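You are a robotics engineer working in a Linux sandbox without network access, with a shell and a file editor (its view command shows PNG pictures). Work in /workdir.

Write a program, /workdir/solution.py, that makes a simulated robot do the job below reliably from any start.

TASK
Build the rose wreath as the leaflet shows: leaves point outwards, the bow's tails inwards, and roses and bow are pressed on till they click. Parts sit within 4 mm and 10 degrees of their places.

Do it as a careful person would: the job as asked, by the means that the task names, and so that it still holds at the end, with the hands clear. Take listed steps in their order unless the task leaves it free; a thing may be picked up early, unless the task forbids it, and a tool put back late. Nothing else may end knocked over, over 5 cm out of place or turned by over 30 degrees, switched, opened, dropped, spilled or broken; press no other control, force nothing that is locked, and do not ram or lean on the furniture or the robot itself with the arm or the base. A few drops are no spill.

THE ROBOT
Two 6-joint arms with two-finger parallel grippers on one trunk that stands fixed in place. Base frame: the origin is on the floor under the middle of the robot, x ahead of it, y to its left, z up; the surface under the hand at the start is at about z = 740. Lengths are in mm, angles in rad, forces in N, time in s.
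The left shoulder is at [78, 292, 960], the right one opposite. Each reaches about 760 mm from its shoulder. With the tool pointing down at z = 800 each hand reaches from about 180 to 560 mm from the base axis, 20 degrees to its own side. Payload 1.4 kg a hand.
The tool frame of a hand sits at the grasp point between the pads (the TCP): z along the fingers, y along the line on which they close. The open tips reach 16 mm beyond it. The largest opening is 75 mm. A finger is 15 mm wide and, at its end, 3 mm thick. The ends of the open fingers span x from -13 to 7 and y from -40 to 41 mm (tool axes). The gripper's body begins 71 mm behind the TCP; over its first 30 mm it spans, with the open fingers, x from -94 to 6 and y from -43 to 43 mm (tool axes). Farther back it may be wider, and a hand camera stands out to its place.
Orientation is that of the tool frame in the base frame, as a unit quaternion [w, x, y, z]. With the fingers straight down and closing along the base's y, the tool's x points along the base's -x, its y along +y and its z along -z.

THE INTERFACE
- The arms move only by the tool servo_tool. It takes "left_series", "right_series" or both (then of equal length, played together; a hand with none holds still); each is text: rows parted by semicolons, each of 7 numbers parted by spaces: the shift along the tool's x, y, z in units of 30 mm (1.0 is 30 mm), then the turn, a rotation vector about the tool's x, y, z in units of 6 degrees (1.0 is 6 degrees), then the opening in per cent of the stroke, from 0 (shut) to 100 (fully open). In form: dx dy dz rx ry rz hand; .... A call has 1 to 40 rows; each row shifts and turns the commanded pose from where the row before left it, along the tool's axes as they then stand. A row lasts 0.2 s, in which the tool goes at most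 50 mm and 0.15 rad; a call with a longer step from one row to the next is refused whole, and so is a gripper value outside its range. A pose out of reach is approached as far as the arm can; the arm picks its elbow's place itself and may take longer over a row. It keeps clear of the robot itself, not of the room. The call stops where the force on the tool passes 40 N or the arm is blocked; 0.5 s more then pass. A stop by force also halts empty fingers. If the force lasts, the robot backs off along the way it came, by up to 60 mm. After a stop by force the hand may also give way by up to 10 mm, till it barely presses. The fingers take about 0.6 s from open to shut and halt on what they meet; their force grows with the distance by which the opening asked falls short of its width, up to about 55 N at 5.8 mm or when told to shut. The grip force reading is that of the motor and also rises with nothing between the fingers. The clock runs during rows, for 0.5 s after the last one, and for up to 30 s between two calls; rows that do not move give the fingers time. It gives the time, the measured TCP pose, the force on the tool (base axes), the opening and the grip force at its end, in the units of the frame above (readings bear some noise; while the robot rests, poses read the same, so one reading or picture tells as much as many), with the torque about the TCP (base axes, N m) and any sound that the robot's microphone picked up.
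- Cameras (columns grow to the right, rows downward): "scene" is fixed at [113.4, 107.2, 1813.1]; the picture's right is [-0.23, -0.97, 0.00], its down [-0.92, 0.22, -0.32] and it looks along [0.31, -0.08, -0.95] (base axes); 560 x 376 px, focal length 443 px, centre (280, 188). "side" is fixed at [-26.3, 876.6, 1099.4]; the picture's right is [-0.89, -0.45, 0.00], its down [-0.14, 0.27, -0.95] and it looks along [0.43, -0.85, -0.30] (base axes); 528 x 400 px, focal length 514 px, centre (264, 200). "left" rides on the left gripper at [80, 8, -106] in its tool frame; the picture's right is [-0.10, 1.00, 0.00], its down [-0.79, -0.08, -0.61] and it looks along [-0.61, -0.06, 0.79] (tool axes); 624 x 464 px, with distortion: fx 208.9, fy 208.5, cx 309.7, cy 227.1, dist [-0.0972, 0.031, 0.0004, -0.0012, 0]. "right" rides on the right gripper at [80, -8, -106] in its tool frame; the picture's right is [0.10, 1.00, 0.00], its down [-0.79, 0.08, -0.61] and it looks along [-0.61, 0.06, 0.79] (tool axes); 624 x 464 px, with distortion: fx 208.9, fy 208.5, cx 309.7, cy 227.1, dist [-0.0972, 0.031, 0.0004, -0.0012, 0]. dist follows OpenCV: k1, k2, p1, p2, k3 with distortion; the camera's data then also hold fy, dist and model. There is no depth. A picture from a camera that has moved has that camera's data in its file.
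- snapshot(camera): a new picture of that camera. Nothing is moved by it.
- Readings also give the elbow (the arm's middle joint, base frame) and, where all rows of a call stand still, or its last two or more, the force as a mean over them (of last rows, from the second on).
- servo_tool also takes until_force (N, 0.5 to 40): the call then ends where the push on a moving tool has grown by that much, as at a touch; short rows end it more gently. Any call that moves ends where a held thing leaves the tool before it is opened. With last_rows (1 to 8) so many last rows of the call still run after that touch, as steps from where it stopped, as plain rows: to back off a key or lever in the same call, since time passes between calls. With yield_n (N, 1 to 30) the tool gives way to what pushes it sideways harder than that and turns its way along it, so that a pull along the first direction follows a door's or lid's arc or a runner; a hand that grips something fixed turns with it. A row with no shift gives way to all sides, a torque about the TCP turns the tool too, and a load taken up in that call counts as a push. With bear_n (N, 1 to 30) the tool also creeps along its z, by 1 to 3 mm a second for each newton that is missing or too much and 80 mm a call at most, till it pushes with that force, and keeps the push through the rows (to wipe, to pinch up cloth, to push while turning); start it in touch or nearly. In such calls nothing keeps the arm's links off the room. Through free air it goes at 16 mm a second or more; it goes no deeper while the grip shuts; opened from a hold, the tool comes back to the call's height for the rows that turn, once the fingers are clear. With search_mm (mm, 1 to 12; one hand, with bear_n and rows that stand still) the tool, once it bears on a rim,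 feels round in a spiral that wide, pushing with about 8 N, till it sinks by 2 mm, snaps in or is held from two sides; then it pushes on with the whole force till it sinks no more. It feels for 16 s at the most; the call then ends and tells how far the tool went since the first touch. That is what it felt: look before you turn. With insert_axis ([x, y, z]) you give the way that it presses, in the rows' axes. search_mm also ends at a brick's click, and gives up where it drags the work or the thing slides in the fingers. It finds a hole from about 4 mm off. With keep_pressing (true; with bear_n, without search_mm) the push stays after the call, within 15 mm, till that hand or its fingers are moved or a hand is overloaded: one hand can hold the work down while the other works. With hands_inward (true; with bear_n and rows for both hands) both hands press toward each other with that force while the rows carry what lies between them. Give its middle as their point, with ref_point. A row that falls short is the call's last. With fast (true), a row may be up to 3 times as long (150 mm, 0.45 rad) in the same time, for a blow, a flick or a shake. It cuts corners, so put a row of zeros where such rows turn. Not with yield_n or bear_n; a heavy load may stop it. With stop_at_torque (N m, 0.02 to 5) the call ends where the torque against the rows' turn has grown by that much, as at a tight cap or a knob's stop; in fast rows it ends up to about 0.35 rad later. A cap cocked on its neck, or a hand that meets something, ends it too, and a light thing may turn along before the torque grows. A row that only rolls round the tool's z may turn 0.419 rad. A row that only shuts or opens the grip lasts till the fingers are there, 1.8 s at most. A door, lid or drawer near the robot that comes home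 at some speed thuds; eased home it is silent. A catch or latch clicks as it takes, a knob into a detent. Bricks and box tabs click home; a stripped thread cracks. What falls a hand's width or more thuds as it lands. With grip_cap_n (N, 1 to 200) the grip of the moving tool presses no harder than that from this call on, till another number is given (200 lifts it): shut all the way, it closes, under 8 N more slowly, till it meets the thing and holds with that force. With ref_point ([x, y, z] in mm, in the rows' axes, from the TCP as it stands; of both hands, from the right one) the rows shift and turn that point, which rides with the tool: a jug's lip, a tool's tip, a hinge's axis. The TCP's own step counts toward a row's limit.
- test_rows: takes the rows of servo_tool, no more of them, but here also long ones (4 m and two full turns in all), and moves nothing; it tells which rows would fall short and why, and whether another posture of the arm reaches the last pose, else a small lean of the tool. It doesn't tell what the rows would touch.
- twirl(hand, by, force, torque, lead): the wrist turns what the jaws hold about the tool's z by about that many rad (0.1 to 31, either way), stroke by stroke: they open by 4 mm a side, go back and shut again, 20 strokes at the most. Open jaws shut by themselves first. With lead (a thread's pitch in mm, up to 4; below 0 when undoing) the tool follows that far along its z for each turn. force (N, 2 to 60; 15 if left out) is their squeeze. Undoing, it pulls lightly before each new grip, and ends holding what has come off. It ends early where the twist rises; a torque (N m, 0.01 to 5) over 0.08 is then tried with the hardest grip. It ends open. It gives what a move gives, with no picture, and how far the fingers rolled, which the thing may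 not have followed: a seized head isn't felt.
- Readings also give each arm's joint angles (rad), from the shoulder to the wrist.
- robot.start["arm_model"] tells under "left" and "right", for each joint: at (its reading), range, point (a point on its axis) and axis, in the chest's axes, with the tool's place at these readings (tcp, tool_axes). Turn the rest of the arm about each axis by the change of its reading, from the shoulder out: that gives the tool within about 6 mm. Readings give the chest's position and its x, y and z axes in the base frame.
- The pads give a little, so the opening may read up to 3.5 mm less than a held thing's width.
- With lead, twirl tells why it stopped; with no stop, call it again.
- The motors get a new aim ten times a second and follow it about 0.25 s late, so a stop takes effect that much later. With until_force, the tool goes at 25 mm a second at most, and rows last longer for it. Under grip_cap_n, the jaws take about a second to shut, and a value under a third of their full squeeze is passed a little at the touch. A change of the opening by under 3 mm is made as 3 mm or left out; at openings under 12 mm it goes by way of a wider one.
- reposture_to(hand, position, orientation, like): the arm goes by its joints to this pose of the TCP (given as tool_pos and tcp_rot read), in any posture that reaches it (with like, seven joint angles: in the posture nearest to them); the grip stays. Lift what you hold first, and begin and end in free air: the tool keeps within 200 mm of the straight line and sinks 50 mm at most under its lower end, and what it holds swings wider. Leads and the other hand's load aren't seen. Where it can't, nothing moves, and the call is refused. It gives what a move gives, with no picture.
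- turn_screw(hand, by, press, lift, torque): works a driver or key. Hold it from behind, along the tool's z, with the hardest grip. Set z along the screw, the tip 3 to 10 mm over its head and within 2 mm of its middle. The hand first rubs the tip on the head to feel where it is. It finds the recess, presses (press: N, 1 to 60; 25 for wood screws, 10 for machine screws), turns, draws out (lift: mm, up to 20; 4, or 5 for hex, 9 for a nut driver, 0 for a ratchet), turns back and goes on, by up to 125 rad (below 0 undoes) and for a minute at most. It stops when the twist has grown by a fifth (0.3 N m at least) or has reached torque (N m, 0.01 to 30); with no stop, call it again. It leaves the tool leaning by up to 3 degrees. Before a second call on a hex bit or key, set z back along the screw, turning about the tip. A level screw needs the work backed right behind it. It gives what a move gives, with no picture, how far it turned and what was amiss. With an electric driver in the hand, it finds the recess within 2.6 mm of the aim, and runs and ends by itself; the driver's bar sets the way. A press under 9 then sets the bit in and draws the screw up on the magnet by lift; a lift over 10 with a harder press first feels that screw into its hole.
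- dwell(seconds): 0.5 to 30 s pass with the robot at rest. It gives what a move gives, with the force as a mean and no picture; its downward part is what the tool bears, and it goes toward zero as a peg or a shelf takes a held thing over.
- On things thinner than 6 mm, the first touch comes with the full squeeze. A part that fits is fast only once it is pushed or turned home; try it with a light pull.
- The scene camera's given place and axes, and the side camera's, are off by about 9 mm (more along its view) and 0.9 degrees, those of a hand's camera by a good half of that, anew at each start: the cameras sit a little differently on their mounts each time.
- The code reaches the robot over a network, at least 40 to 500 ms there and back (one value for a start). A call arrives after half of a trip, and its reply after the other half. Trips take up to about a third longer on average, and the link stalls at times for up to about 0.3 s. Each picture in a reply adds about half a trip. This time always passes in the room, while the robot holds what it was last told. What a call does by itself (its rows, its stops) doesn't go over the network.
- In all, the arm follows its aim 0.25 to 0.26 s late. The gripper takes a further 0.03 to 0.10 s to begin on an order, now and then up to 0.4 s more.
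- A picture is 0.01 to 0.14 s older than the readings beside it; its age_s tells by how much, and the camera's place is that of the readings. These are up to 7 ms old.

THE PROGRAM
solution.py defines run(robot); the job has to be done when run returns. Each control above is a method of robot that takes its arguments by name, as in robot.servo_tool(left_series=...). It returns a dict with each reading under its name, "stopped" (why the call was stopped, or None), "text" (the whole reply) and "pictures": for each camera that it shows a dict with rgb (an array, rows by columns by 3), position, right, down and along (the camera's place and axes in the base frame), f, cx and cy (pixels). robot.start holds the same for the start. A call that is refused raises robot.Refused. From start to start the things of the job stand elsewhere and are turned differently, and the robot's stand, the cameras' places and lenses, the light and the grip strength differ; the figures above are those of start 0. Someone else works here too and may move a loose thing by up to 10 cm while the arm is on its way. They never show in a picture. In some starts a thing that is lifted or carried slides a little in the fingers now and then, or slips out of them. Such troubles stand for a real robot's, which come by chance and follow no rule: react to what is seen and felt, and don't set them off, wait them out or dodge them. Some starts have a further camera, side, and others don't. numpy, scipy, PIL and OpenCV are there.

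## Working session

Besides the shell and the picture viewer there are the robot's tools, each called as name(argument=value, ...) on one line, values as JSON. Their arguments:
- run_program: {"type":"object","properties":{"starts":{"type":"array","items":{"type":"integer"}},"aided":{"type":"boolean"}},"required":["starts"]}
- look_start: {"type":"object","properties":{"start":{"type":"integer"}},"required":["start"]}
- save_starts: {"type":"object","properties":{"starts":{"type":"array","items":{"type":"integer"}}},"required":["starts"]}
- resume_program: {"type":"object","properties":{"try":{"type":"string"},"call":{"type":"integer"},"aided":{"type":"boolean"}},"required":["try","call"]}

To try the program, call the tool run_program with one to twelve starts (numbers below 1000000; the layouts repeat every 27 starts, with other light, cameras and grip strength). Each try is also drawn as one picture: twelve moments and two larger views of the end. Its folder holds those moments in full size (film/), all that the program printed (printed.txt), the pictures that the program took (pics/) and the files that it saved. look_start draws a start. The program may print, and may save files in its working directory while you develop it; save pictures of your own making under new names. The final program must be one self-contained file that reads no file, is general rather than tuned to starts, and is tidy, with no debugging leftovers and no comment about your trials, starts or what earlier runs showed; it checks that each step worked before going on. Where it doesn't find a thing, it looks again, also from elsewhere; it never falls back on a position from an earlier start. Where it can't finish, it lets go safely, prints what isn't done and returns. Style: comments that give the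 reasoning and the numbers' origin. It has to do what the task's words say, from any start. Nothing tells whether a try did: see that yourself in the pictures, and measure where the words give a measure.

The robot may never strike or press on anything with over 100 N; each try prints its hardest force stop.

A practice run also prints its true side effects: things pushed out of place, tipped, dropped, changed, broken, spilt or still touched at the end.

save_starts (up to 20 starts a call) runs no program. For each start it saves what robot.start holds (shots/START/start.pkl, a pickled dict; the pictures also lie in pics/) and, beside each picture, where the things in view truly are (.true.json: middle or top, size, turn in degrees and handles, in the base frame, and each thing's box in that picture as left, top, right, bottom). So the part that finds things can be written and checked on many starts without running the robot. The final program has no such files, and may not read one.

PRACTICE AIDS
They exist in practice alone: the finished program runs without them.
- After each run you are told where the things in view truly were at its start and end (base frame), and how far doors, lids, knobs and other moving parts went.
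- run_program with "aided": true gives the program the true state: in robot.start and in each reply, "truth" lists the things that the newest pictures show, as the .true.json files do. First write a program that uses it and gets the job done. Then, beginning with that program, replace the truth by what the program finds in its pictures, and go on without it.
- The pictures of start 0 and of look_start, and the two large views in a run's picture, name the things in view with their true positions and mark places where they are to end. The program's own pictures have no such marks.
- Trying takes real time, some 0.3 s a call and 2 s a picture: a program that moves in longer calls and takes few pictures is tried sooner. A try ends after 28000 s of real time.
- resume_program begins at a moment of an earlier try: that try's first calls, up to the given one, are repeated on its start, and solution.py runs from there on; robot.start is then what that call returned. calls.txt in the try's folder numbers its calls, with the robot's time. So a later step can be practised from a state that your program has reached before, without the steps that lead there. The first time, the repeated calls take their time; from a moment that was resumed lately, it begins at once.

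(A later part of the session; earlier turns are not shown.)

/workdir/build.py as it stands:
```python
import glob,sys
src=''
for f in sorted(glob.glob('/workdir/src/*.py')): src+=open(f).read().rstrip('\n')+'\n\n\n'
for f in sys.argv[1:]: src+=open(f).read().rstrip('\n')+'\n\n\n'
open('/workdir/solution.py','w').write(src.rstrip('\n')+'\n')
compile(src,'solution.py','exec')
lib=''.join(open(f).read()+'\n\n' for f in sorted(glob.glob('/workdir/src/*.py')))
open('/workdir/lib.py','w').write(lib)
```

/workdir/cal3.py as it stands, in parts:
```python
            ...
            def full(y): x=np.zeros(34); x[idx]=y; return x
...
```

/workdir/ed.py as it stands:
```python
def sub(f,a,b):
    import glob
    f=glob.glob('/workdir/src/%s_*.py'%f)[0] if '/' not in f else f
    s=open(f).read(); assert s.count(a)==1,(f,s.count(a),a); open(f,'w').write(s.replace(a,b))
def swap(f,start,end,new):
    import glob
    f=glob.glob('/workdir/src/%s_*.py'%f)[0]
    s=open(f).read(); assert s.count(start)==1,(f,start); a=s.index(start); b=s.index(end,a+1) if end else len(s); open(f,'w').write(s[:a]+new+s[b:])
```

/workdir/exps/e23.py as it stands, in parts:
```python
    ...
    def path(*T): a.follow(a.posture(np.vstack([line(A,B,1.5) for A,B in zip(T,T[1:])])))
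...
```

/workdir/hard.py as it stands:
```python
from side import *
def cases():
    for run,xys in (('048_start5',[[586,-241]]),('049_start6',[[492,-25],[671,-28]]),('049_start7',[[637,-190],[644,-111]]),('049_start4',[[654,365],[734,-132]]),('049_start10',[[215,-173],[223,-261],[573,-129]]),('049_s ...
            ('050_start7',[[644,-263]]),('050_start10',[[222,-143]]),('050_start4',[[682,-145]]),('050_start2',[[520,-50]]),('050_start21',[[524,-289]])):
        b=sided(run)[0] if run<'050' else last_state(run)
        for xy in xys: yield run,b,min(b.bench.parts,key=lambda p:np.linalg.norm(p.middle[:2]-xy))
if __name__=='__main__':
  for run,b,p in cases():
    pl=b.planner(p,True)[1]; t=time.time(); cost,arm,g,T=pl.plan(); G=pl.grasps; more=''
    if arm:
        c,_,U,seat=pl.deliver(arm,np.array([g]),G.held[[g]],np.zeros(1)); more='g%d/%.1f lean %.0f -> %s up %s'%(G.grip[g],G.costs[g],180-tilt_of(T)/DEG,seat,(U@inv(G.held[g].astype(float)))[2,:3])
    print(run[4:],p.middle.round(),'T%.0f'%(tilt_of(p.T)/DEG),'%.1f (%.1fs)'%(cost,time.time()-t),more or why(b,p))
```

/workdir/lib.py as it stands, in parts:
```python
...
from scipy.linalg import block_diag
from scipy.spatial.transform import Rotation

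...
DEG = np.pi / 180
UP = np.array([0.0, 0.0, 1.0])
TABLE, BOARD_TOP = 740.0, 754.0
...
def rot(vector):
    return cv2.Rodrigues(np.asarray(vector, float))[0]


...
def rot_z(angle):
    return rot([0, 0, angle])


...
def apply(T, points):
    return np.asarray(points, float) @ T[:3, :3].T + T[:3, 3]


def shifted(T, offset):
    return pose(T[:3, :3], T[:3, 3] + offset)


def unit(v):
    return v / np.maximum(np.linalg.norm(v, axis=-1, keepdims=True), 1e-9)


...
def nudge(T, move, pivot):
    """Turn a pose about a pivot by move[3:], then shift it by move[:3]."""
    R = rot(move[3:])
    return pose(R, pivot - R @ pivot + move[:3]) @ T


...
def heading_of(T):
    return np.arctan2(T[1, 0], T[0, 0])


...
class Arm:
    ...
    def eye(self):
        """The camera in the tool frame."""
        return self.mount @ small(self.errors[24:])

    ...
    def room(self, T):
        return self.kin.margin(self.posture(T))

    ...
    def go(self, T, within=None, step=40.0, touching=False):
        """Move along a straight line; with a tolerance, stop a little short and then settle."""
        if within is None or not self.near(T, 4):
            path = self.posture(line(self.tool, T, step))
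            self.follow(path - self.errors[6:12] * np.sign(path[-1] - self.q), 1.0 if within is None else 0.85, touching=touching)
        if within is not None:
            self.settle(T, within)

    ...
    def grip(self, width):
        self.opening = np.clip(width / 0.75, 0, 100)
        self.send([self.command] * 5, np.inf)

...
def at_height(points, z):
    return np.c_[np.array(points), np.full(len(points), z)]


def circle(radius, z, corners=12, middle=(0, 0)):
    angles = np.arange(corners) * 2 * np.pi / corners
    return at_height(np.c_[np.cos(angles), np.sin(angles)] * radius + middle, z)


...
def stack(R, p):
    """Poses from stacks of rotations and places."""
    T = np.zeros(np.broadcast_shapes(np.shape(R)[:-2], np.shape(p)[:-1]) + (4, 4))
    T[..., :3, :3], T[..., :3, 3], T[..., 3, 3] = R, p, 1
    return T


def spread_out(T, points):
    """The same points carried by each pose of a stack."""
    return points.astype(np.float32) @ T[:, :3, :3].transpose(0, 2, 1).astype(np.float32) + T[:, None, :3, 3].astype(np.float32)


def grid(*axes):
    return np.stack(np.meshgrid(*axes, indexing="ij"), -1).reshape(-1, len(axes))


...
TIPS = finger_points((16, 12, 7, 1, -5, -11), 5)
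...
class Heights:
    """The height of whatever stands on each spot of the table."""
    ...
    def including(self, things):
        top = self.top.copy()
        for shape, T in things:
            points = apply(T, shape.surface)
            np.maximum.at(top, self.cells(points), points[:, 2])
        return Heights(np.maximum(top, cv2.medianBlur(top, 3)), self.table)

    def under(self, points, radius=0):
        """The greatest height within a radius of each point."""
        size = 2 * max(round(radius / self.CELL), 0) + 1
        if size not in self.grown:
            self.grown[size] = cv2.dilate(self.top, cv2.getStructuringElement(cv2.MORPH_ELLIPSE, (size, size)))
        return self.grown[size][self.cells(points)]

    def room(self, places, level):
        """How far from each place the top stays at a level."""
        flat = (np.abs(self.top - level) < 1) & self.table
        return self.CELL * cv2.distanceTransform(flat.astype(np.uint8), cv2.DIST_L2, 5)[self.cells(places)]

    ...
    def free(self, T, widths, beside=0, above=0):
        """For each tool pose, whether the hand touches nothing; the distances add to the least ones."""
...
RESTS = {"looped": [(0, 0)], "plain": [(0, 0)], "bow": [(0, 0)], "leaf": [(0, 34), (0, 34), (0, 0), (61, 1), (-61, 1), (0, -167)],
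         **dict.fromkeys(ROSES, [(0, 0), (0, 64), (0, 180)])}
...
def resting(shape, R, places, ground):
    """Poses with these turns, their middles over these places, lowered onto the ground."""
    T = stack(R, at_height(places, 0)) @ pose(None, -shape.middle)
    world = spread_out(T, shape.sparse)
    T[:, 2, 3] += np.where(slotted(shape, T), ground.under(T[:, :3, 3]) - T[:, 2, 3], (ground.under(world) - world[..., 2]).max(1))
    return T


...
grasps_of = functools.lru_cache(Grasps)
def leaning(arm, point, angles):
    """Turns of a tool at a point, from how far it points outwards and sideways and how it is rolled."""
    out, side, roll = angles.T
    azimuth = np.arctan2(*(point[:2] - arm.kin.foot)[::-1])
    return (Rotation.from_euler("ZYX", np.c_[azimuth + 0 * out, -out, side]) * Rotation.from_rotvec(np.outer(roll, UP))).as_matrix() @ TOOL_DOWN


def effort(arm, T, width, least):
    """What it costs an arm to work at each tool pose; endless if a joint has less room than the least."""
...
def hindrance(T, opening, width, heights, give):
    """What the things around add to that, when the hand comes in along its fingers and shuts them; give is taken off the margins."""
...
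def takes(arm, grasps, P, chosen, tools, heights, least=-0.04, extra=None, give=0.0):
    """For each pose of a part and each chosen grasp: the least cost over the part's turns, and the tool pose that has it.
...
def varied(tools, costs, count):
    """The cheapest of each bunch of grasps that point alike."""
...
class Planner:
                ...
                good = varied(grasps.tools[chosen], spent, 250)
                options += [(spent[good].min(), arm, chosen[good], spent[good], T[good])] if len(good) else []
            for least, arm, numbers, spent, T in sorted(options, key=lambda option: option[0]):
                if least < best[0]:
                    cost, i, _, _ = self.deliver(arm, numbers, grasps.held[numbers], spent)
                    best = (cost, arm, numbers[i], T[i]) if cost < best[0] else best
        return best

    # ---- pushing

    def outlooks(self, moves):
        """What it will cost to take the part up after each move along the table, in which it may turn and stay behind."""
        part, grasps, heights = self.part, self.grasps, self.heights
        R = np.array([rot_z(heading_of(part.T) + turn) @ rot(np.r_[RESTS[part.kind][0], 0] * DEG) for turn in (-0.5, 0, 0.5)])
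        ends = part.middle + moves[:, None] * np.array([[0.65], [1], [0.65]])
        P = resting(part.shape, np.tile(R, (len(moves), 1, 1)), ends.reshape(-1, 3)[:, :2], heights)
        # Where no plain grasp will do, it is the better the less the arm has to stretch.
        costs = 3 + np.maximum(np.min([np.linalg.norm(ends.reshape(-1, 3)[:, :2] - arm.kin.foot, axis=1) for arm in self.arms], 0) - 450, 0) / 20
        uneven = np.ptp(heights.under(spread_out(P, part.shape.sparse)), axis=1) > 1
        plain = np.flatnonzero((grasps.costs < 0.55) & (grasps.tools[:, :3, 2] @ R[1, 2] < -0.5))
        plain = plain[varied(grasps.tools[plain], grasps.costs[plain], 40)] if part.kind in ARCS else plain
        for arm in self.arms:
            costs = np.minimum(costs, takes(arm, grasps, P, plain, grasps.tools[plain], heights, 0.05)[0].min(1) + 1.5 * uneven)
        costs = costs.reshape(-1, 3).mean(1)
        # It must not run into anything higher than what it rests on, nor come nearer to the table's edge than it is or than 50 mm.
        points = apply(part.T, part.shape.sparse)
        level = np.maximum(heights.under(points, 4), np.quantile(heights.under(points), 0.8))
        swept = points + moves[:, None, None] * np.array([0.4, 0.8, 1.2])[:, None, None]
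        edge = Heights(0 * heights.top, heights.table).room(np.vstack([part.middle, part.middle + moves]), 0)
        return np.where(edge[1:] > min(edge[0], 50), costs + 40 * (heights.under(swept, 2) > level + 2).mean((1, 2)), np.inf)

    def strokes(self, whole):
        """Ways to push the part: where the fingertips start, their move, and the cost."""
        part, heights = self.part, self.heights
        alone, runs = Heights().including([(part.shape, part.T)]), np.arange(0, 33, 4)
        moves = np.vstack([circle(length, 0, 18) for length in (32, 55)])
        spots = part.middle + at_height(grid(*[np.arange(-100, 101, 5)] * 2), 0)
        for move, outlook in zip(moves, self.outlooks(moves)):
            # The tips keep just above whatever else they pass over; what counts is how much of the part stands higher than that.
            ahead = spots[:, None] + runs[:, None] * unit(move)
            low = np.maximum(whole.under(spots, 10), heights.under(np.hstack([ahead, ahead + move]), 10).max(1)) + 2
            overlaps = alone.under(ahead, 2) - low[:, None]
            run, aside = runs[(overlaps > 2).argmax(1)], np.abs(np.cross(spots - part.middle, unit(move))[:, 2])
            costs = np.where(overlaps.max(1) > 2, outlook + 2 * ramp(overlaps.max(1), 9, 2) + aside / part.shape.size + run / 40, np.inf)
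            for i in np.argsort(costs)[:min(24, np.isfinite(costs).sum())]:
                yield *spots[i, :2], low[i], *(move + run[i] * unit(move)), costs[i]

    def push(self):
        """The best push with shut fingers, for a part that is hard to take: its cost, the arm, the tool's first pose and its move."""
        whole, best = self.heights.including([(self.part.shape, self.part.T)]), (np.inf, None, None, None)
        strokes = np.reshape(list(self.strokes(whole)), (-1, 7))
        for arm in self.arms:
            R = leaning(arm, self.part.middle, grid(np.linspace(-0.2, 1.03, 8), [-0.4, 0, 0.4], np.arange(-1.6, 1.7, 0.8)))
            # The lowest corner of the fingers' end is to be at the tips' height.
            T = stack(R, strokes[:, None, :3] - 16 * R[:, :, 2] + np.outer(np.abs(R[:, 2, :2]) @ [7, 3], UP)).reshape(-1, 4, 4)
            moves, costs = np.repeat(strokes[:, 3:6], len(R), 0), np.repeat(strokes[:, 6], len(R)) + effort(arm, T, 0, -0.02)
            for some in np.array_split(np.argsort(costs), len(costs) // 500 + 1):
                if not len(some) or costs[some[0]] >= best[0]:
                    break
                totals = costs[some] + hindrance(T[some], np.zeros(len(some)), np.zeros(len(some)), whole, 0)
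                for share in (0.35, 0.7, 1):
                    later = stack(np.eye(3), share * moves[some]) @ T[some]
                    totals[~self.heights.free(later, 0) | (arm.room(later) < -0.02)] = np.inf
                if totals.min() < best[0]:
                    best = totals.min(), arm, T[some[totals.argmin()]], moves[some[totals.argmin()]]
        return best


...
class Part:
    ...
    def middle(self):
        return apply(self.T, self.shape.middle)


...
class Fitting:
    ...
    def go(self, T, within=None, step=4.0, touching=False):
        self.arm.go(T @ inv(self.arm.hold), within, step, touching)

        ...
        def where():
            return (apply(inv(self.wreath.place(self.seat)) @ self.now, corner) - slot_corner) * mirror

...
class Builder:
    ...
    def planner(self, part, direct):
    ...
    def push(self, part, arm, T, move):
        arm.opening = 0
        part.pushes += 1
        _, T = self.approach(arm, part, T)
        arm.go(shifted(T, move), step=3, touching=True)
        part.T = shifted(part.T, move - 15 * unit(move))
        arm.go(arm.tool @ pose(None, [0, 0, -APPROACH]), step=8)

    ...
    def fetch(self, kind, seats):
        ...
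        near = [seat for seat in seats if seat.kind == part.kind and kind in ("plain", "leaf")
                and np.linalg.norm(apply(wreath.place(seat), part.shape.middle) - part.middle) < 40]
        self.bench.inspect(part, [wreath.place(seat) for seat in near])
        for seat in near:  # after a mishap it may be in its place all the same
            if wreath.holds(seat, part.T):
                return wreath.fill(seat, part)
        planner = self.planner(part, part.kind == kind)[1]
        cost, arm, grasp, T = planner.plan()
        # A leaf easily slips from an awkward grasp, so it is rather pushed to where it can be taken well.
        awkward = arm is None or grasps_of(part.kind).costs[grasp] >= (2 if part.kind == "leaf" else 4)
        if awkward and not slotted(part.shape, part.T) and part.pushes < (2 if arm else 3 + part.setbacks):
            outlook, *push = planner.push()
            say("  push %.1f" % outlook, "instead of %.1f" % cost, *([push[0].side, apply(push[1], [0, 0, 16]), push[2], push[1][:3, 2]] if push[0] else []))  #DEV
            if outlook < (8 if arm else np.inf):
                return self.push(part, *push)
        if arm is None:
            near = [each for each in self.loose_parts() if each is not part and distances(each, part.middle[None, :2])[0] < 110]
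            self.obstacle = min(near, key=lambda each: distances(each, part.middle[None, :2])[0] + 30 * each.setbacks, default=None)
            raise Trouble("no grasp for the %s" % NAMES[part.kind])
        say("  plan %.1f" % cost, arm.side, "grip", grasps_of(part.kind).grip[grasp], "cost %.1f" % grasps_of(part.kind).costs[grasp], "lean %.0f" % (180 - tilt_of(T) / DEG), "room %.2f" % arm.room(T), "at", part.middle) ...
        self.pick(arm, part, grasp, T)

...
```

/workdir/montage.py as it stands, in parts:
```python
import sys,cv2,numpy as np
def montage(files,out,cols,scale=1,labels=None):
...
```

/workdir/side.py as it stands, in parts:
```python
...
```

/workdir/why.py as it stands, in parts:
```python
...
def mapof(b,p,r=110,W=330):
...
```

```bash
cd /workdir && export OMP_NUM_THREADS=1 && cat > tmp/e.py <<'E'
from ed import *
swap('g','    # ---- pushing',None,'''    # ---- pushing

    def outlooks(self, moves):
        """What it will cost to take the part up after each of some moves along the table."""
        part, grasps, heights = self.part, self.grasps, self.heights
        rest = rot_z(heading_of(part.T)) @ rot(np.r_[RESTS[part.kind][0], 0] * DEG)
        ends = spread_out(moves, part.middle[None])[:, 0]
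        P = resting(part.shape, moves[:, :3, :3] @ rest, ends[:, :2], heights)
        # Where no plain grasp will do, it is the better the less the arm has to stretch.
        costs = 3 + np.maximum(np.min([np.linalg.norm(ends[:, :2] - arm.kin.foot, axis=1) for arm in self.arms], 0) - 450, 0) / 20
        uneven = np.ptp(heights.under(spread_out(P, part.shape.sparse)), axis=1) > 1
        plain = np.flatnonzero((grasps.costs < 0.55) & (grasps.tools[:, :3, 2] @ rest[2] < -0.5))
        plain = plain[varied(grasps.tools[plain], grasps.costs[plain], 40)]
        for arm in self.arms:
            costs = np.minimum(costs, takes(arm, grasps, P, plain, grasps.tools[plain], heights, 0.05)[0].min(1) + 1.5 * uneven)
        # It must not run into anything higher than what it rests on, nor come nearer to the table's edge than it is or than 50 mm.
        points = apply(part.T, part.shape.sparse)
        level = np.maximum(heights.under(points), np.quantile(heights.under(points), 0.8))
        edge = Heights(0 * heights.top, heights.table).room(np.vstack([part.middle, ends]), 0)
        return np.where(edge[1:] > min(edge[0], 50), costs + 15 * (heights.under(spread_out(moves, points)) > level + 2).mean(1), np.inf)

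    def strokes(self):
        """Ways to push the part with a fingertip: where it starts, where it first touches, where it ends, and the cost."""
        part, points = self.part, apply(self.part.T, self.grasps.points)
        spots = part.middle + at_height(grid(*[np.arange(-4.5, 4.5, 0.1) * part.shape.size] * 2), 0) * 0.6
        spots[:, 2] = self.heights.under(spots, 6) + 1.5
        gaps = np.where(points[:, 2] > spots[:, 2:] + 1.5, cdist(spots[:, :2], points[:, :2]), np.inf)
        ring = np.abs(gaps.min(1) - 10) < 1.2  # the shut tips are 14 by 6 mm
        spots, touched = spots[ring], points[gaps[ring].argmin(1)]
        some = np.unique((spots / (0.25 * part.shape.size)).round(), axis=0, return_index=True)[1]
        for spot, point, skew in ((spots[i], touched[i], skew) for i in some for skew in (-0.55, 0, 0.55)):
            way, turn, moves = rot_z(skew) @ unit((point - spot) * [1, 1, 0]), 0, [np.eye(4)]
            if way @ part.T[:3, 2] > 0 and abs(part.T[2, 1]) > 0.7:  # on its side, it is to topple back, not over
                continue
            # The touched point goes with the finger, and the part swings round it as a dragged thing does, till it slips off.
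            for run in range(5, 61, 5):
                lever = rot_z(turn) @ ((point - part.middle) * [1, 1, 0])
                turn += 5 * np.cross(lever, way)[2] / (lever @ lever + 1.2 * part.shape.size ** 2)
                moves.append(nudge(np.eye(4), np.r_[run * way, turn * UP], point))
                slips = abs(turn - skew) > 0.95
                if run > 10 and (slips or run in (30, 60)):
                    start = point - 10 * way
                    yield np.r_[start[:2], spot[2]], (run + 5) * way, moves[len(moves) * 2 // 3], moves[-1]
                if slips:
                    break

    def push(self):
        """The best push with shut fingers, for a part that is hard to take: its cost, the arm, the tool's first pose and its move."""
        part, best = self.part, (np.inf, None, None, None)
        whole, alone = (heights.including([(part.shape, part.T)]) for heights in (self.heights, Heights()))
        strokes = list(self.strokes())
        if not strokes:
            return best
        starts, moves, *stages = (np.array(column) for column in zip(*strokes))
        outlooks = np.mean([self.outlooks(stage) for stage in stages], 0)
        for arm in self.arms:
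            R = leaning(arm, part.middle, grid(np.linspace(-0.2, 1.03, 8), [-0.4, 0, 0.4], np.arange(-1.6, 1.7, 0.4)))
            # The lowest corner of the fingers' end is to be at the start's height.
            T = stack(R, starts[:, None] - 16 * R[:, :, 2] + np.outer(np.abs(R[:, 2, :2]) @ [7, 3], UP)).reshape(-1, 4, 4)
            ways, costs = np.repeat(moves, len(R), 0), np.repeat(outlooks, len(R)) + effort(arm, T, 0, -0.02)
            for some in np.array_split(np.argsort(costs), len(costs) // 500 + 1):
                if costs[some[0]] >= best[0]:
                    break
                totals = costs[some] + hindrance(T[some], np.zeros(len(some)), np.zeros(len(some)), whole, 0)
                tips = spread_out(stack(np.eye(3), 8 * unit(ways[some])) @ T[some], TIPS)
                touch = np.where(tips[..., 2] < alone.under(tips), tips[..., 2], 0).max(1) - apply(part.T, part.shape.sparse)[:, 2].min()
                totals += np.where(touch > 0, touch / part.shape.size * 4, np.inf)  # a push high up tips a part over
                for share in (0.35, 0.7, 1):
                    later = stack(np.eye(3), share * ways[some]) @ T[some]
                    totals[~self.heights.free(later, 0) | (arm.room(later) < -0.02)] = np.inf
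                if totals.min() < best[0]:
                    best = totals.min(), arm, T[some[totals.argmin()]], ways[some[totals.argmin()]]
        return best
''')
sub('a','from scipy.spatial.transform','from scipy.spatial.distance import cdist\nfrom scipy.spatial.transform')
E
python3 -c "import sys; sys.path.insert(0,'.'); exec(open('tmp/e.py').read())" && python3 build.py exps/dev.py && cat > pushes.py <<'E'
from hard import *
ims=[]
for run,b,p in cases():
    pl=b.planner(p,True)[1]; t1=time.time(); cost,arm,T,move=pl.push(); im=mapof(b,p,80)
    print(run[4:],p.middle.round(),'push %.1f (%.1fs)'%(cost,time.time()-t1),*([] if arm is None else [arm.side,apply(T,[0,0,16]),move,T[:3,2],'room %.2f'%arm.room(T)]),flush=True)
    if arm:
        f=lambda X:tuple(((p.middle[:2]-X[:2])*330/160+165).astype(int)[::-1].tolist())
        for X in apply(T,TIPS): cv2.circle(im,f(X),1,(255,255,255),-1)
        cv2.arrowedLine(im,f(apply(T,[0,0,16])),f(apply(T,[0,0,16])+move),(255,255,255),1)
        s=min(pl.strokes(),key=lambda s:np.linalg.norm(s[1]-move)+np.linalg.norm(s[0][:2]-apply(T,[0,0,16])[:2]))
        for X in apply(s[3]@p.T,p.shape.sparse): cv2.circle(im,f(X),1,(255,0,255),-1)
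    ims.append(im)
montage(ims,'tmp/a.png',4)
E
timeout 570 python3 pushes.py
```

```text
start5 [ 586. -241.  742.] push 4.6 (0.5s) right [ 602.64 -271.34  743.75] [16.29 52.53  0.  ] [ 0.32  0.04 -0.95] room 0.21
start6 [492. -25. 742.] push 4.5 (0.6s) right [523.02  -6.67 745.01] [-54.97   1.84   0.  ] [ 0.46 -0.17 -0.87] room 0.37
start6 [671. -29. 741.] push 10.4 (0.5s) left [705.89 -19.04 746.07] [-60.22 -24.46   0.  ] [ 0.76 -0.41 -0.51] room 0.14
start7 [ 638. -190.  742.] push 4.6 (0.5s) right [ 649.83 -214.64  745.17] [17.25 30.45  0.  ] [ 0.47  0.09 -0.88] room 0.19
start7 [ 645. -111.  741.] push 5.5 (0.5s) right [ 680.42 -121.02  745.91] [-31.06  45.39   0.  ] [ 0.6   0.19 -0.78] room 0.19
start4 [655. 365. 764.] push 5.4 (0.8s) left [634.5  336.5  758.07] [64.1  10.78  0.  ] [ 0.48  0.05 -0.88] room 0.38
start4 [ 735. -133.  741.] push 18.1 (0.9s) right [ 743.39 -168.33  745.42] [-16.02  31.12   0.  ] [ 0.58  0.55 -0.6 ] room 0.18
start10 [ 215. -173.  750.] push 6.2 (1.2s) right [ 210.43 -201.23  744.65] [19.46 15.7   0.  ] [-0.14  0.39 -0.91] room 0.38
start10 [ 223. -262.  750.] push 5.2 (1.2s) right [ 202.59 -237.97  742.56] [24.97  1.32  0.  ] [-0.19 -0.05 -0.98] room 0.52
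start10 [ 575. -128.  741.] push 6.6 (1.0s) right [ 612.72 -142.54  746.28] [-57.22  30.83   0.  ] [ 0.6   0.2  -0.78] room 0.45
start2 [536. -81. 750.] push 9.2 (0.7s) right [574.06 -69.05 745.08] [-34.77   3.96   0.  ] [ 0.43 -0.23 -0.87] room 0.18
start7 [ 644. -263.  741.] push 9.2 (0.5s) right [ 655.69 -294.08  744.87] [18.01 51.97  0.  ] [ 0.48  0.03 -0.88] room 0.17
start10 [ 222. -143.  743.] push 4.6 (1.0s) right [ 209.82 -179.75  744.2 ] [-1.07 34.98  0.  ] [-0.29  0.26 -0.92] room 0.58
start4 [ 683. -146.  755.] push 9.2 (0.5s) right [ 712.52 -162.27  746.5 ] [-61.82  20.1    0.  ] [ 0.65 -0.24 -0.72] room 0.10
start2 [520. -51. 755.] push 3.4 (0.7s) right [560.04 -51.96 743.76] [-60.88 -22.78   0.  ] [ 0.28  0.15 -0.95] room 0.19
start21 [ 524. -289.  756.] push 3.3 (1.1s) right [ 535.75 -313.58  741.58] [-31.91  14.37   0.  ] [-0.02 -0.   -1.  ] room 0.33
```

View /workdir/tmp/a.png

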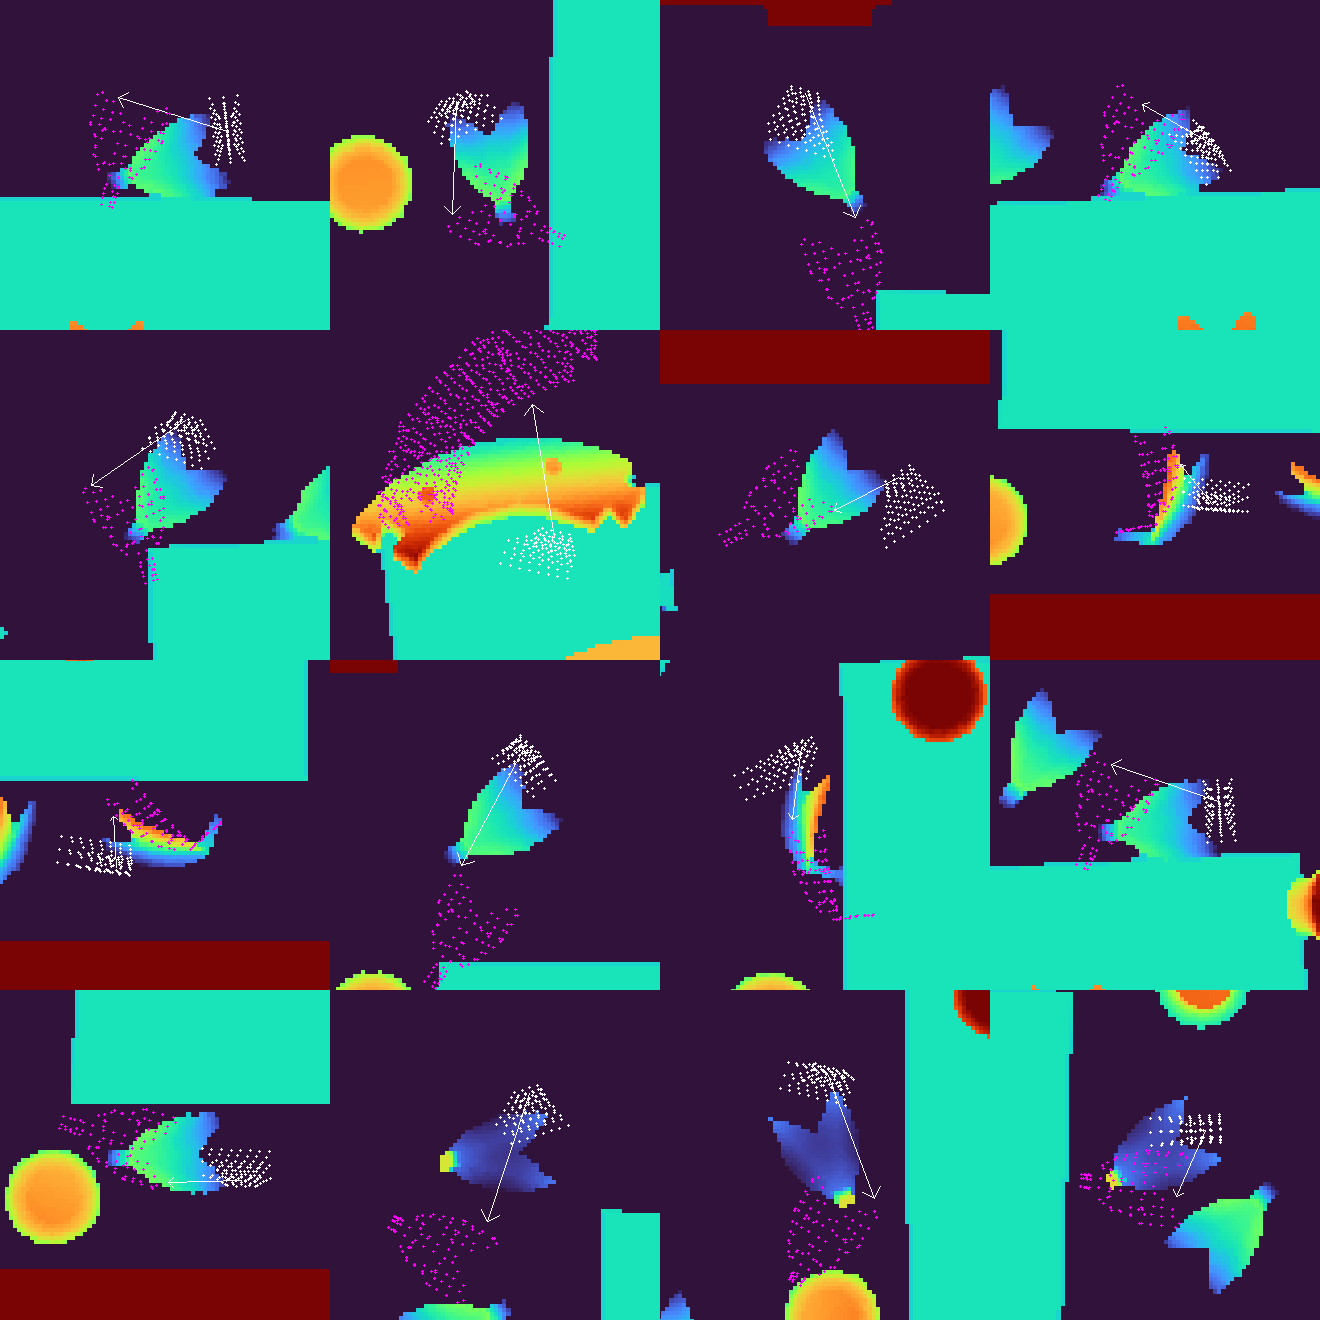

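```bash
cd /workdir && export OMP_NUM_THREADS=1 && cat > tmp/e.py <<'E'
from ed import *
sub('k','''        # A leaf easily slips from an awkward grasp, so it is rather pushed to where it can be taken well.
        awkward = arm is None or grasps_of(part.kind).costs[grasp] >= (2 if part.kind == "leaf" else 4)
''','''        # A part easily slips from an awkward grasp, so it is rather pushed to where it can be taken well.
        awkward = arm is None or planner.grasps.costs[grasp] >= (1.5 if (arm.side, planner.grasps.grip[grasp]) in part.failed else 4)
''')
sub('k','''        arm.go(shifted(T, move), step=3, touching=True)
''','''        T = shifted(T, -1.0 * UP * (apply(T, TIPS)[:, 2].min() < TABLE + 4))  # a blade's tip lies right on the table
        arm.go(T, touching=True)
        arm.go(shifted(T, move), step=3, touching=True)
''')
sub('k','if outlook < (8 if arm else np.inf):','if outlook < (11 if arm else np.inf):')
sub('g','''        """Ways to push the part with a fingertip: where it starts, where it first touches, where it ends, and the cost."""''','''        """Ways to push the part with a fingertip: where it starts, its move, and the part's own move in part and in full."""''')
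sub('g','''at_height(grid(*[np.arange(-4.5, 4.5, 0.1) * part.shape.size] * 2), 0) * 0.6''','''at_height(grid(*[np.arange(-2.7, 2.7, 0.06) * part.shape.size] * 2), 0)''')
E
python3 -c "import sys; sys.path.insert(0,'.'); exec(open('tmp/e.py').read())" && cp exps/x.py exps/push_x.py && : > exps/x.py && python3 build.py exps/dev.py exps/x.py
```

```text
(no output)
```

run_program(starts=[5,7,4,2,10,3], aided=true)

```text
start 5: the program ran to its end; ended at 2846 s after 1513 calls; force stops 0; side effects: none; picture: runs/051_start5/film.png
truly, at the start (base frame, mm): looped wreath arc middle [561.0, 70.0, 751.0], turned 78.0 degrees; plain wreath arc middle [588.0, 358.0, 758.0], turned -112.0 degrees; plain wreath arc middle [466.0, 374.0, 765.0], turned -106.0 degrees; plain wreath arc middle [400.0, 393.0, 765.0], turned -106.0 degrees; leaf sprig middle [294.0, 4.0, 742.0], turned 113.0 degrees; leaf sprig middle [477.0, -210.0, 759.0], turned 0.0 degrees; leaf sprig middle [577.0, -237.0, 742.0], turned -73.0 degrees; leaf sprig middle [558.0, -134.0, 749.0], turned 150.0 degrees; leaf sprig middle [681.0, -336.0, 742.0], turned 55.0 degrees; wreath rose middle [275.0, -107.0, 756.0], turned 115.0 degrees; wreath rose middle [327.0, -233.0, 770.0], turned 68.0 degrees; wreath rose middle [383.0, -152.0, 770.0], turned 85.0 degrees; wreath rose middle [385.0, -369.0, 756.0], turned 24.0 degrees; wreath rose middle [456.0, -369.0, 756.0], turned -30.0 degrees; wreath rose middle [394.0, -16.0, 756.0], turned 28.0 degrees; satin bow middle [395.0, 133.0, 754.0], turned 129.0 degrees
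truly, at the end (base frame, mm): looped wreath arc middle [350.0, 105.0, 751.0], turned 37.0 degrees; plain wreath arc middle [345.0, -6.0, 751.0], turned 128.0 degrees; plain wreath arc middle [442.0, -19.0, 751.0], turned -142.0 degrees; plain wreath arc middle [457.0, 77.0, 751.0], turned -52.0 degrees; leaf sprig middle [487.0, 103.0, 759.0], turned 38.0 degrees; leaf sprig middle [302.0, 81.0, 759.0], turned 155.0 degrees; leaf sprig middle [468.0, -50.0, 759.0], turned -52.0 degrees; leaf sprig middle [577.0, -96.0, 755.0], turned 63.0 degrees; leaf sprig middle [383.0, 143.0, 759.0], turned 99.0 degrees; wreath rose middle [275.0, -107.0, 756.0], turned 115.0 degrees; wreath rose middle [326.0, -234.0, 770.0], turned 68.0 degrees; wreath rose middle [382.0, -152.0, 770.0], turned 85.0 degrees; wreath rose middle [385.0, -369.0, 756.0], turned 24.0 degrees; wreath rose middle [456.0, -369.0, 756.0], turned -30.0 degrees; wreath rose middle [416.0, -261.0, 770.0], turned -20.0 degrees; satin bow middle [505.0, 193.0, 754.0], turned -30.0 degrees
Setback: the arc does not go into its joint
Setback: the arc does not go into its joint
Setback: the leaf has been moved
Setback: stopped in row 3 (right hand): the held thing left the tool; the commanded pose is now the measured one
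Setback: the leaf was not gripped well
Setback: the leaf was not gripped well
Setback: no grasp for the leaf
Setback: no grasp for the leaf
Setback: no grasp for the leaf
Setback: no grasp for the leaf
Setback: no grasp for the leaf
Setback: no grasp for the leaf
Setback: no grasp for the leaf
Setback: no grasp for the leaf
Setback: no grasp for the leaf
Not done: the five leaves, the orange roses, the white roses, the bow.

start 7: the program ran to its end; ended at 2981 s after 1849 calls; force stops 0; side effects: none; picture: runs/051_start7/film.png
truly, at the start (base frame, mm): looped wreath arc middle [593.0, 39.0, 751.0], turned -86.0 degrees; plain wreath arc middle [649.0, 253.0, 762.0], turned 59.0 degrees; plain wreath arc middle [536.0, 359.0, 765.0], turned -91.0 degrees; plain wreath arc middle [468.0, 360.0, 765.0], turned -91.0 degrees; leaf sprig middle [366.0, -46.0, 742.0], turned 6.0 degrees; leaf sprig middle [529.0, -219.0, 759.0], turned 2.0 degrees; leaf sprig middle [311.0, -328.0, 742.0], turned -80.0 degrees; leaf sprig middle [631.0, -110.0, 742.0], turned -38.0 degrees; leaf sprig middle [626.0, -188.0, 742.0], turned -63.0 degrees; wreath rose middle [496.0, 2.0, 756.0], turned -16.0 degrees; wreath rose middle [591.0, -346.0, 760.0], turned -8.0 degrees; wreath rose middle [454.0, -221.0, 770.0], turned -88.0 degrees; wreath rose middle [320.0, -188.0, 756.0], turned -122.0 degrees; wreath rose middle [435.0, -390.0, 756.0], turned -103.0 degrees; wreath rose middle [418.0, 45.0, 756.0], turned -109.0 degrees; satin bow middle [323.0, 120.0, 754.0], turned 1.0 degrees
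truly, at the end (base frame, mm): looped wreath arc middle [585.0, 87.0, 751.0], turned -73.0 degrees; plain wreath arc middle [435.0, 49.0, 751.0], turned 107.0 degrees; plain wreath arc middle [521.0, -2.0, 751.0], turned -165.0 degrees; plain wreath arc middle [484.0, 133.0, 751.0], turned 15.0 degrees; leaf sprig middle [472.0, 171.0, 759.0], turned 105.0 degrees; leaf sprig middle [398.0, 36.0, 759.0], turned -163.0 degrees; leaf sprig middle [521.0, -163.0, 756.0], turned -90.0 degrees; leaf sprig middle [580.0, 140.0, 759.0], turned 45.0 degrees; leaf sprig middle [635.0, -129.0, 742.0], turned -22.0 degrees; wreath rose middle [368.0, 197.0, 756.0], turned 37.0 degrees; wreath rose middle [591.0, -346.0, 760.0], turned -8.0 degrees; wreath rose middle [453.0, -221.0, 770.0], turned -88.0 degrees; wreath rose middle [320.0, -188.0, 756.0], turned -122.0 degrees; wreath rose middle [435.0, -390.0, 756.0], turned -103.0 degrees; wreath rose middle [412.0, -162.0, 770.0], turned 33.0 degrees; satin bow middle [323.0, 120.0, 754.0], turned 1.0 degrees
Setback: the arc does not go into its joint
Setback: no grasp for the leaf
Setback: no grasp for the leaf
Setback: no grasp for the leaf
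Setback: the leaf has been moved
Setback: the leaf has been moved
Setback: the leaf has been moved
Setback: the leaf has been moved
Setback: the leaf has been moved
Setback: the leaf has been moved
Setback: the leaf has been moved
Setback: the leaf has been moved
Not done: the five leaves, the orange roses, the white roses, the bow.

start 4: the program ran to its end; ended at 3301 s after 1629 calls; force stops 0; side effects: none; picture: runs/051_start4/film.png
truly, at the start (base frame, mm): looped wreath arc middle [667.0, 16.0, 751.0], turned -39.0 degrees; plain wreath arc middle [656.0, 368.0, 763.0], turned -77.0 degrees; plain wreath arc middle [559.0, 295.0, 765.0], turned -82.0 degrees; plain wreath arc middle [492.0, 286.0, 765.0], turned -82.0 degrees; leaf sprig middle [488.0, 47.0, 742.0], turned -40.0 degrees; leaf sprig middle [577.0, -310.0, 759.0], turned 0.0 degrees; leaf sprig middle [738.0, -128.0, 742.0], turned -42.0 degrees; leaf sprig middle [520.0, -491.0, 742.0], turned 99.0 degrees; leaf sprig middle [601.0, -123.0, 742.0], turned 117.0 degrees; wreath rose middle [723.0, -438.0, 756.0], turned -149.0 degrees; wreath rose middle [379.0, -382.0, 756.0], turned 110.0 degrees; wreath rose middle [502.0, -310.0, 770.0], turned -90.0 degrees; wreath rose middle [497.0, -221.0, 770.0], turned -116.0 degrees; wreath rose middle [486.0, -111.0, 756.0], turned -132.0 degrees; wreath rose middle [359.0, -187.0, 756.0], turned 6.0 degrees; satin bow middle [529.0, 152.0, 759.0], turned -61.0 degrees
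truly, at the end (base frame, mm): looped wreath arc middle [572.0, 39.0, 751.0], turned -89.0 degrees; plain wreath arc middle [487.0, 109.0, 751.0], turned 0.0 degrees; plain wreath arc middle [487.0, -30.0, 751.0], turned -180.0 degrees; plain wreath arc middle [418.0, 40.0, 751.0], turned 91.0 degrees; leaf sprig middle [581.0, 92.0, 759.0], turned 29.0 degrees; leaf sprig middle [378.0, 38.0, 759.0], turned -179.0 degrees; leaf sprig middle [652.0, -101.0, 750.0], turned 31.0 degrees; leaf sprig middle [488.0, -70.0, 759.0], turned -90.0 degrees; leaf sprig middle [585.0, -143.0, 742.0], turned -119.0 degrees; wreath rose middle [723.0, -438.0, 756.0], turned -149.0 degrees; wreath rose middle [379.0, -382.0, 756.0], turned 110.0 degrees; wreath rose middle [502.0, -310.0, 770.0], turned -90.0 degrees; wreath rose middle [497.0, -221.0, 770.0], turned -116.0 degrees; wreath rose middle [415.0, -144.0, 756.0], turned 122.0 degrees; wreath rose middle [359.0, -187.0, 756.0], turned 6.0 degrees; satin bow middle [624.0, 238.0, 768.0], turned -90.0 degrees
Setback: the plain arc has been moved
Setback: the leaf was not gripped well
Setback: the leaf was not gripped well
Setback: the leaf has been moved
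Setback: the leaf has been moved
Setback: the leaf has been moved
Setback: the leaf has been moved
Setback: the leaf was not gripped well
Setback: the leaf was not gripped well
Setback: the leaf has been moved
Not done: the five leaves, the orange roses, the white roses, the bow.

start 2: the program ran to its end; ended at 1278 s after 765 calls; force stops 0; side effects: none; picture: runs/051_start2/film.png
truly, at the start (base frame, mm): looped wreath arc middle [635.0, 62.0, 751.0], turned -83.0 degrees; plain wreath arc middle [619.0, 278.0, 761.0], turned 165.0 degrees; plain wreath arc middle [511.0, 369.0, 765.0], turned -107.0 degrees; plain wreath arc middle [446.0, 389.0, 765.0], turned -107.0 degrees; leaf sprig middle [531.0, -84.0, 750.0], turned -19.0 degrees; leaf sprig middle [527.0, -210.0, 759.0], turned 0.0 degrees; leaf sprig middle [627.0, -289.0, 749.0], turned 174.0 degrees; leaf sprig middle [419.0, 24.0, 742.0], turned 21.0 degrees; leaf sprig middle [370.0, -422.0, 742.0], turned -47.0 degrees; wreath rose middle [345.0, 38.0, 756.0], turned 169.0 degrees; wreath rose middle [487.0, -389.0, 756.0], turned -154.0 degrees; wreath rose middle [417.0, -232.0, 770.0], turned 45.0 degrees; wreath rose middle [438.0, -57.0, 756.0], turned 116.0 degrees; wreath rose middle [594.0, -141.0, 770.0], turned -160.0 degrees; wreath rose middle [587.0, -360.0, 756.0], turned 18.0 degrees; satin bow middle [325.0, 399.0, 756.0], turned -9.0 degrees
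truly, at the end (base frame, mm): looped wreath arc middle [589.0, 103.0, 751.0], turned -93.0 degrees; plain wreath arc middle [435.0, 115.0, 751.0], turned 86.0 degrees; plain wreath arc middle [510.0, 179.0, 751.0], turned -3.0 degrees; plain wreath arc middle [498.0, 40.0, 751.0], turned 177.0 degrees; leaf sprig middle [531.0, -84.0, 750.0], turned -19.0 degrees; leaf sprig middle [498.0, 1.0, 759.0], turned -93.0 degrees; leaf sprig middle [396.0, 117.0, 759.0], turned 176.0 degrees; leaf sprig middle [596.0, 53.0, 759.0], turned -31.0 degrees; leaf sprig middle [510.0, 219.0, 759.0], turned 87.0 degrees; wreath rose middle [345.0, 38.0, 756.0], turned 169.0 degrees; wreath rose middle [487.0, -389.0, 756.0], turned -154.0 degrees; wreath rose middle [417.0, -232.0, 770.0], turned 45.0 degrees; wreath rose middle [438.0, -57.0, 756.0], turned 116.0 degrees; wreath rose middle [594.0, -141.0, 770.0], turned -160.0 degrees; wreath rose middle [587.0, -360.0, 756.0], turned 18.0 degrees; satin bow middle [325.0, 399.0, 756.0], turned -9.0 degrees
Setback: the leaf is not seen in the fingers
Setback: the leaf has been moved
Setback: the leaf has been moved
Setback: the leaf has been moved
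Setback: the leaf has been moved
Setback: the leaf has been moved
Setback: the leaf has been moved
Setback: the leaf has been moved
Setback: the leaf has been moved
Setback: the leaf has been moved
Setback: the leaf has been moved
Setback: the leaf has been moved
Not done: the five leaves, the orange roses, the white roses, the bow.

start 10: the program ran to its end; ended at 4439 s after 2361 calls; force stops 0; side effects: none; picture: runs/051_start10/film.png
truly, at the start (base frame, mm): looped wreath arc middle [533.0, 77.0, 751.0], turned -139.0 degrees; plain wreath arc middle [465.0, 343.0, 765.0], turned -87.0 degrees; plain wreath arc middle [397.0, 339.0, 765.0], turned -87.0 degrees; plain wreath arc middle [329.0, 336.0, 765.0], turned -87.0 degrees; leaf sprig middle [354.0, -381.0, 742.0], turned 138.0 degrees; leaf sprig middle [427.0, -210.0, 759.0], turned 0.0 degrees; leaf sprig middle [218.0, -169.0, 750.0], turned -8.0 degrees; leaf sprig middle [578.0, -121.0, 742.0], turned -54.0 degrees; leaf sprig middle [227.0, -258.0, 750.0], turned 64.0 degrees; wreath rose middle [273.0, -25.0, 756.0], turned 63.0 degrees; wreath rose middle [204.0, -85.0, 756.0], turned -3.0 degrees; wreath rose middle [329.0, -216.0, 770.0], turned 93.0 degrees; wreath rose middle [572.0, -275.0, 756.0], turned 48.0 degrees; wreath rose middle [381.0, -71.0, 756.0], turned 129.0 degrees; wreath rose middle [483.0, -63.0, 756.0], turned 46.0 degrees; satin bow middle [535.0, 220.0, 754.0], turned 140.0 degrees
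truly, at the end (base frame, mm): looped wreath arc middle [489.0, 72.0, 751.0], turned -99.0 degrees; plain wreath arc middle [415.0, 153.0, 751.0], turned -7.0 degrees; plain wreath arc middle [340.0, 92.0, 751.0], turned 87.0 degrees; plain wreath arc middle [410.0, -10.0, 751.0], turned 160.0 degrees; leaf sprig middle [315.0, 278.0, 756.0], turned 120.0 degrees; leaf sprig middle [403.0, 292.0, 756.0], turned 59.0 degrees; leaf sprig middle [567.0, 331.0, 742.0], turned 121.0 degrees; leaf sprig middle [507.0, 122.0, 759.0], turned 19.0 degrees; leaf sprig middle [399.0, 377.0, 756.0], turned 91.0 degrees; wreath rose middle [445.0, 153.0, 770.0], turned 114.0 degrees; wreath rose middle [380.0, -3.0, 770.0], turned 144.0 degrees; wreath rose middle [337.0, 122.0, 770.0], turned -156.0 degrees; wreath rose middle [334.0, 59.0, 770.0], turned 79.0 degrees; wreath rose middle [383.0, 161.0, 770.0], turned 88.0 degrees; wreath rose middle [439.0, -25.0, 770.0], turned 96.0 degrees; satin bow middle [465.0, 77.0, 769.0], turned -99.0 degrees
Setback: stopped in row 6 (left hand): the held thing left the tool; the commanded pose is now the measured one
Setback: the leaf was not gripped well
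Setback: the leaf does not sit in its place
In doubt: the leaf on quarter 0.
In doubt: the leaf on quarter 0.
In doubt: the bow on quarter 0.
In doubt: the plain arc on quarter 1.
In doubt: the leaf on quarter 1.
In doubt: the orange rose on quarter 1.
In doubt: the white rose on quarter 1.
In doubt: the plain arc on quarter 3.
In doubt: the leaf on quarter 3.
In doubt: the orange rose on quarter 3.
In doubt: the white rose on quarter 3.
In doubt: the plain arc on quarter 2.
In doubt: the leaf on quarter 2.
In doubt: the orange rose on quarter 2.
In doubt: the white rose on quarter 2.
Setback: the wreath has moved
Setback: the wreath has moved
Setback: the wreath has moved
Setback: the leaf does not go into its slot
Setback: a place is out of the right arm's reach
Setback: the wreath has moved
Setback: the wreath has moved
Setback: the wreath has moved
Setback: the wreath has moved
Setback: the wreath has moved
Setback: the wreath has moved
Setback: the wreath has moved
Setback: the wreath has moved
Setback: the wreath has moved
Setback: the wreath has moved
Setback: the wreath has moved
Setback: the wreath has moved
Setback: the wreath has moved
Setback: the wreath has moved
Setback: the wreath has moved
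Setback: the wreath has moved
Setback: the wreath has moved
Setback: the wreath has moved
Setback: the wreath has moved
Setback: the wreath has moved
Not done: the five leaves.

start 3: the program ran to its end; ended at 3602 s after 2048 calls; force stops 0; side effects: none; picture: runs/051_start3/film.png
truly, at the start (base frame, mm): looped wreath arc middle [519.0, -14.0, 751.0], turned 80.0 degrees; plain wreath arc middle [544.0, 260.0, 765.0], turned 98.0 degrees; plain wreath arc middle [468.0, 235.0, 765.0], turned 98.0 degrees; plain wreath arc middle [391.0, 266.0, 765.0], turned -85.0 degrees; leaf sprig middle [394.0, 64.0, 742.0], turned -86.0 degrees; leaf sprig middle [477.0, -310.0, 759.0], turned 0.0 degrees; leaf sprig middle [595.0, -174.0, 742.0], turned 138.0 degrees; leaf sprig middle [293.0, -460.0, 742.0], turned -127.0 degrees; leaf sprig middle [417.0, -509.0, 742.0], turned -60.0 degrees; wreath rose middle [616.0, -365.0, 756.0], turned 26.0 degrees; wreath rose middle [253.0, -302.0, 756.0], turned 29.0 degrees; wreath rose middle [385.0, -330.0, 770.0], turned -108.0 degrees; wreath rose middle [361.0, -43.0, 756.0], turned -113.0 degrees; wreath rose middle [266.0, -222.0, 756.0], turned -135.0 degrees; wreath rose middle [260.0, -75.0, 756.0], turned 125.0 degrees; satin bow middle [309.0, 89.0, 754.0], turned -3.0 degrees
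truly, at the end (base frame, mm): looped wreath arc middle [319.0, -33.0, 751.0], turned 117.0 degrees; plain wreath arc middle [367.0, 66.0, 751.0], turned 26.0 degrees; plain wreath arc middle [510.0, -245.0, 765.0], turned 38.0 degrees; plain wreath arc middle [426.0, -57.0, 751.0], turned -153.0 degrees; leaf sprig middle [485.0, -215.0, 773.0], turned 128.0 degrees; leaf sprig middle [348.0, 101.0, 759.0], turned 116.0 degrees; leaf sprig middle [287.0, 6.0, 759.0], turned 179.0 degrees; leaf sprig middle [446.0, -92.0, 759.0], turned -63.0 degrees; leaf sprig middle [333.0, -85.0, 759.0], turned -125.0 degrees; wreath rose middle [402.0, -75.0, 770.0], turned 133.0 degrees; wreath rose middle [392.0, 83.0, 770.0], turned 115.0 degrees; wreath rose middle [531.0, -224.0, 784.0], turned 146.0 degrees; wreath rose middle [457.0, -46.0, 770.0], turned -156.0 degrees; wreath rose middle [482.0, -262.0, 784.0], turned 138.0 degrees; wreath rose middle [336.0, 55.0, 770.0], turned 70.0 degrees; satin bow middle [519.0, -142.0, 754.0], turned 2.0 degrees
Setback: the leaf does not sit in its place
Setback: the right arm fell short
Setback: the leaf does not go into its slot
Setback: the leaf does not go into its slot
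Setback: stopped in row 4 (right hand): the arm was blocked; the commanded pose is now the measured one
Setback: the white rose does not click on
Setback: the white rose is not where it was
Setback: no white rose is found
Setback: no white rose is found
Setback: no white rose is found
Setback: no white rose is found
Not done: the white roses, the bow.
```

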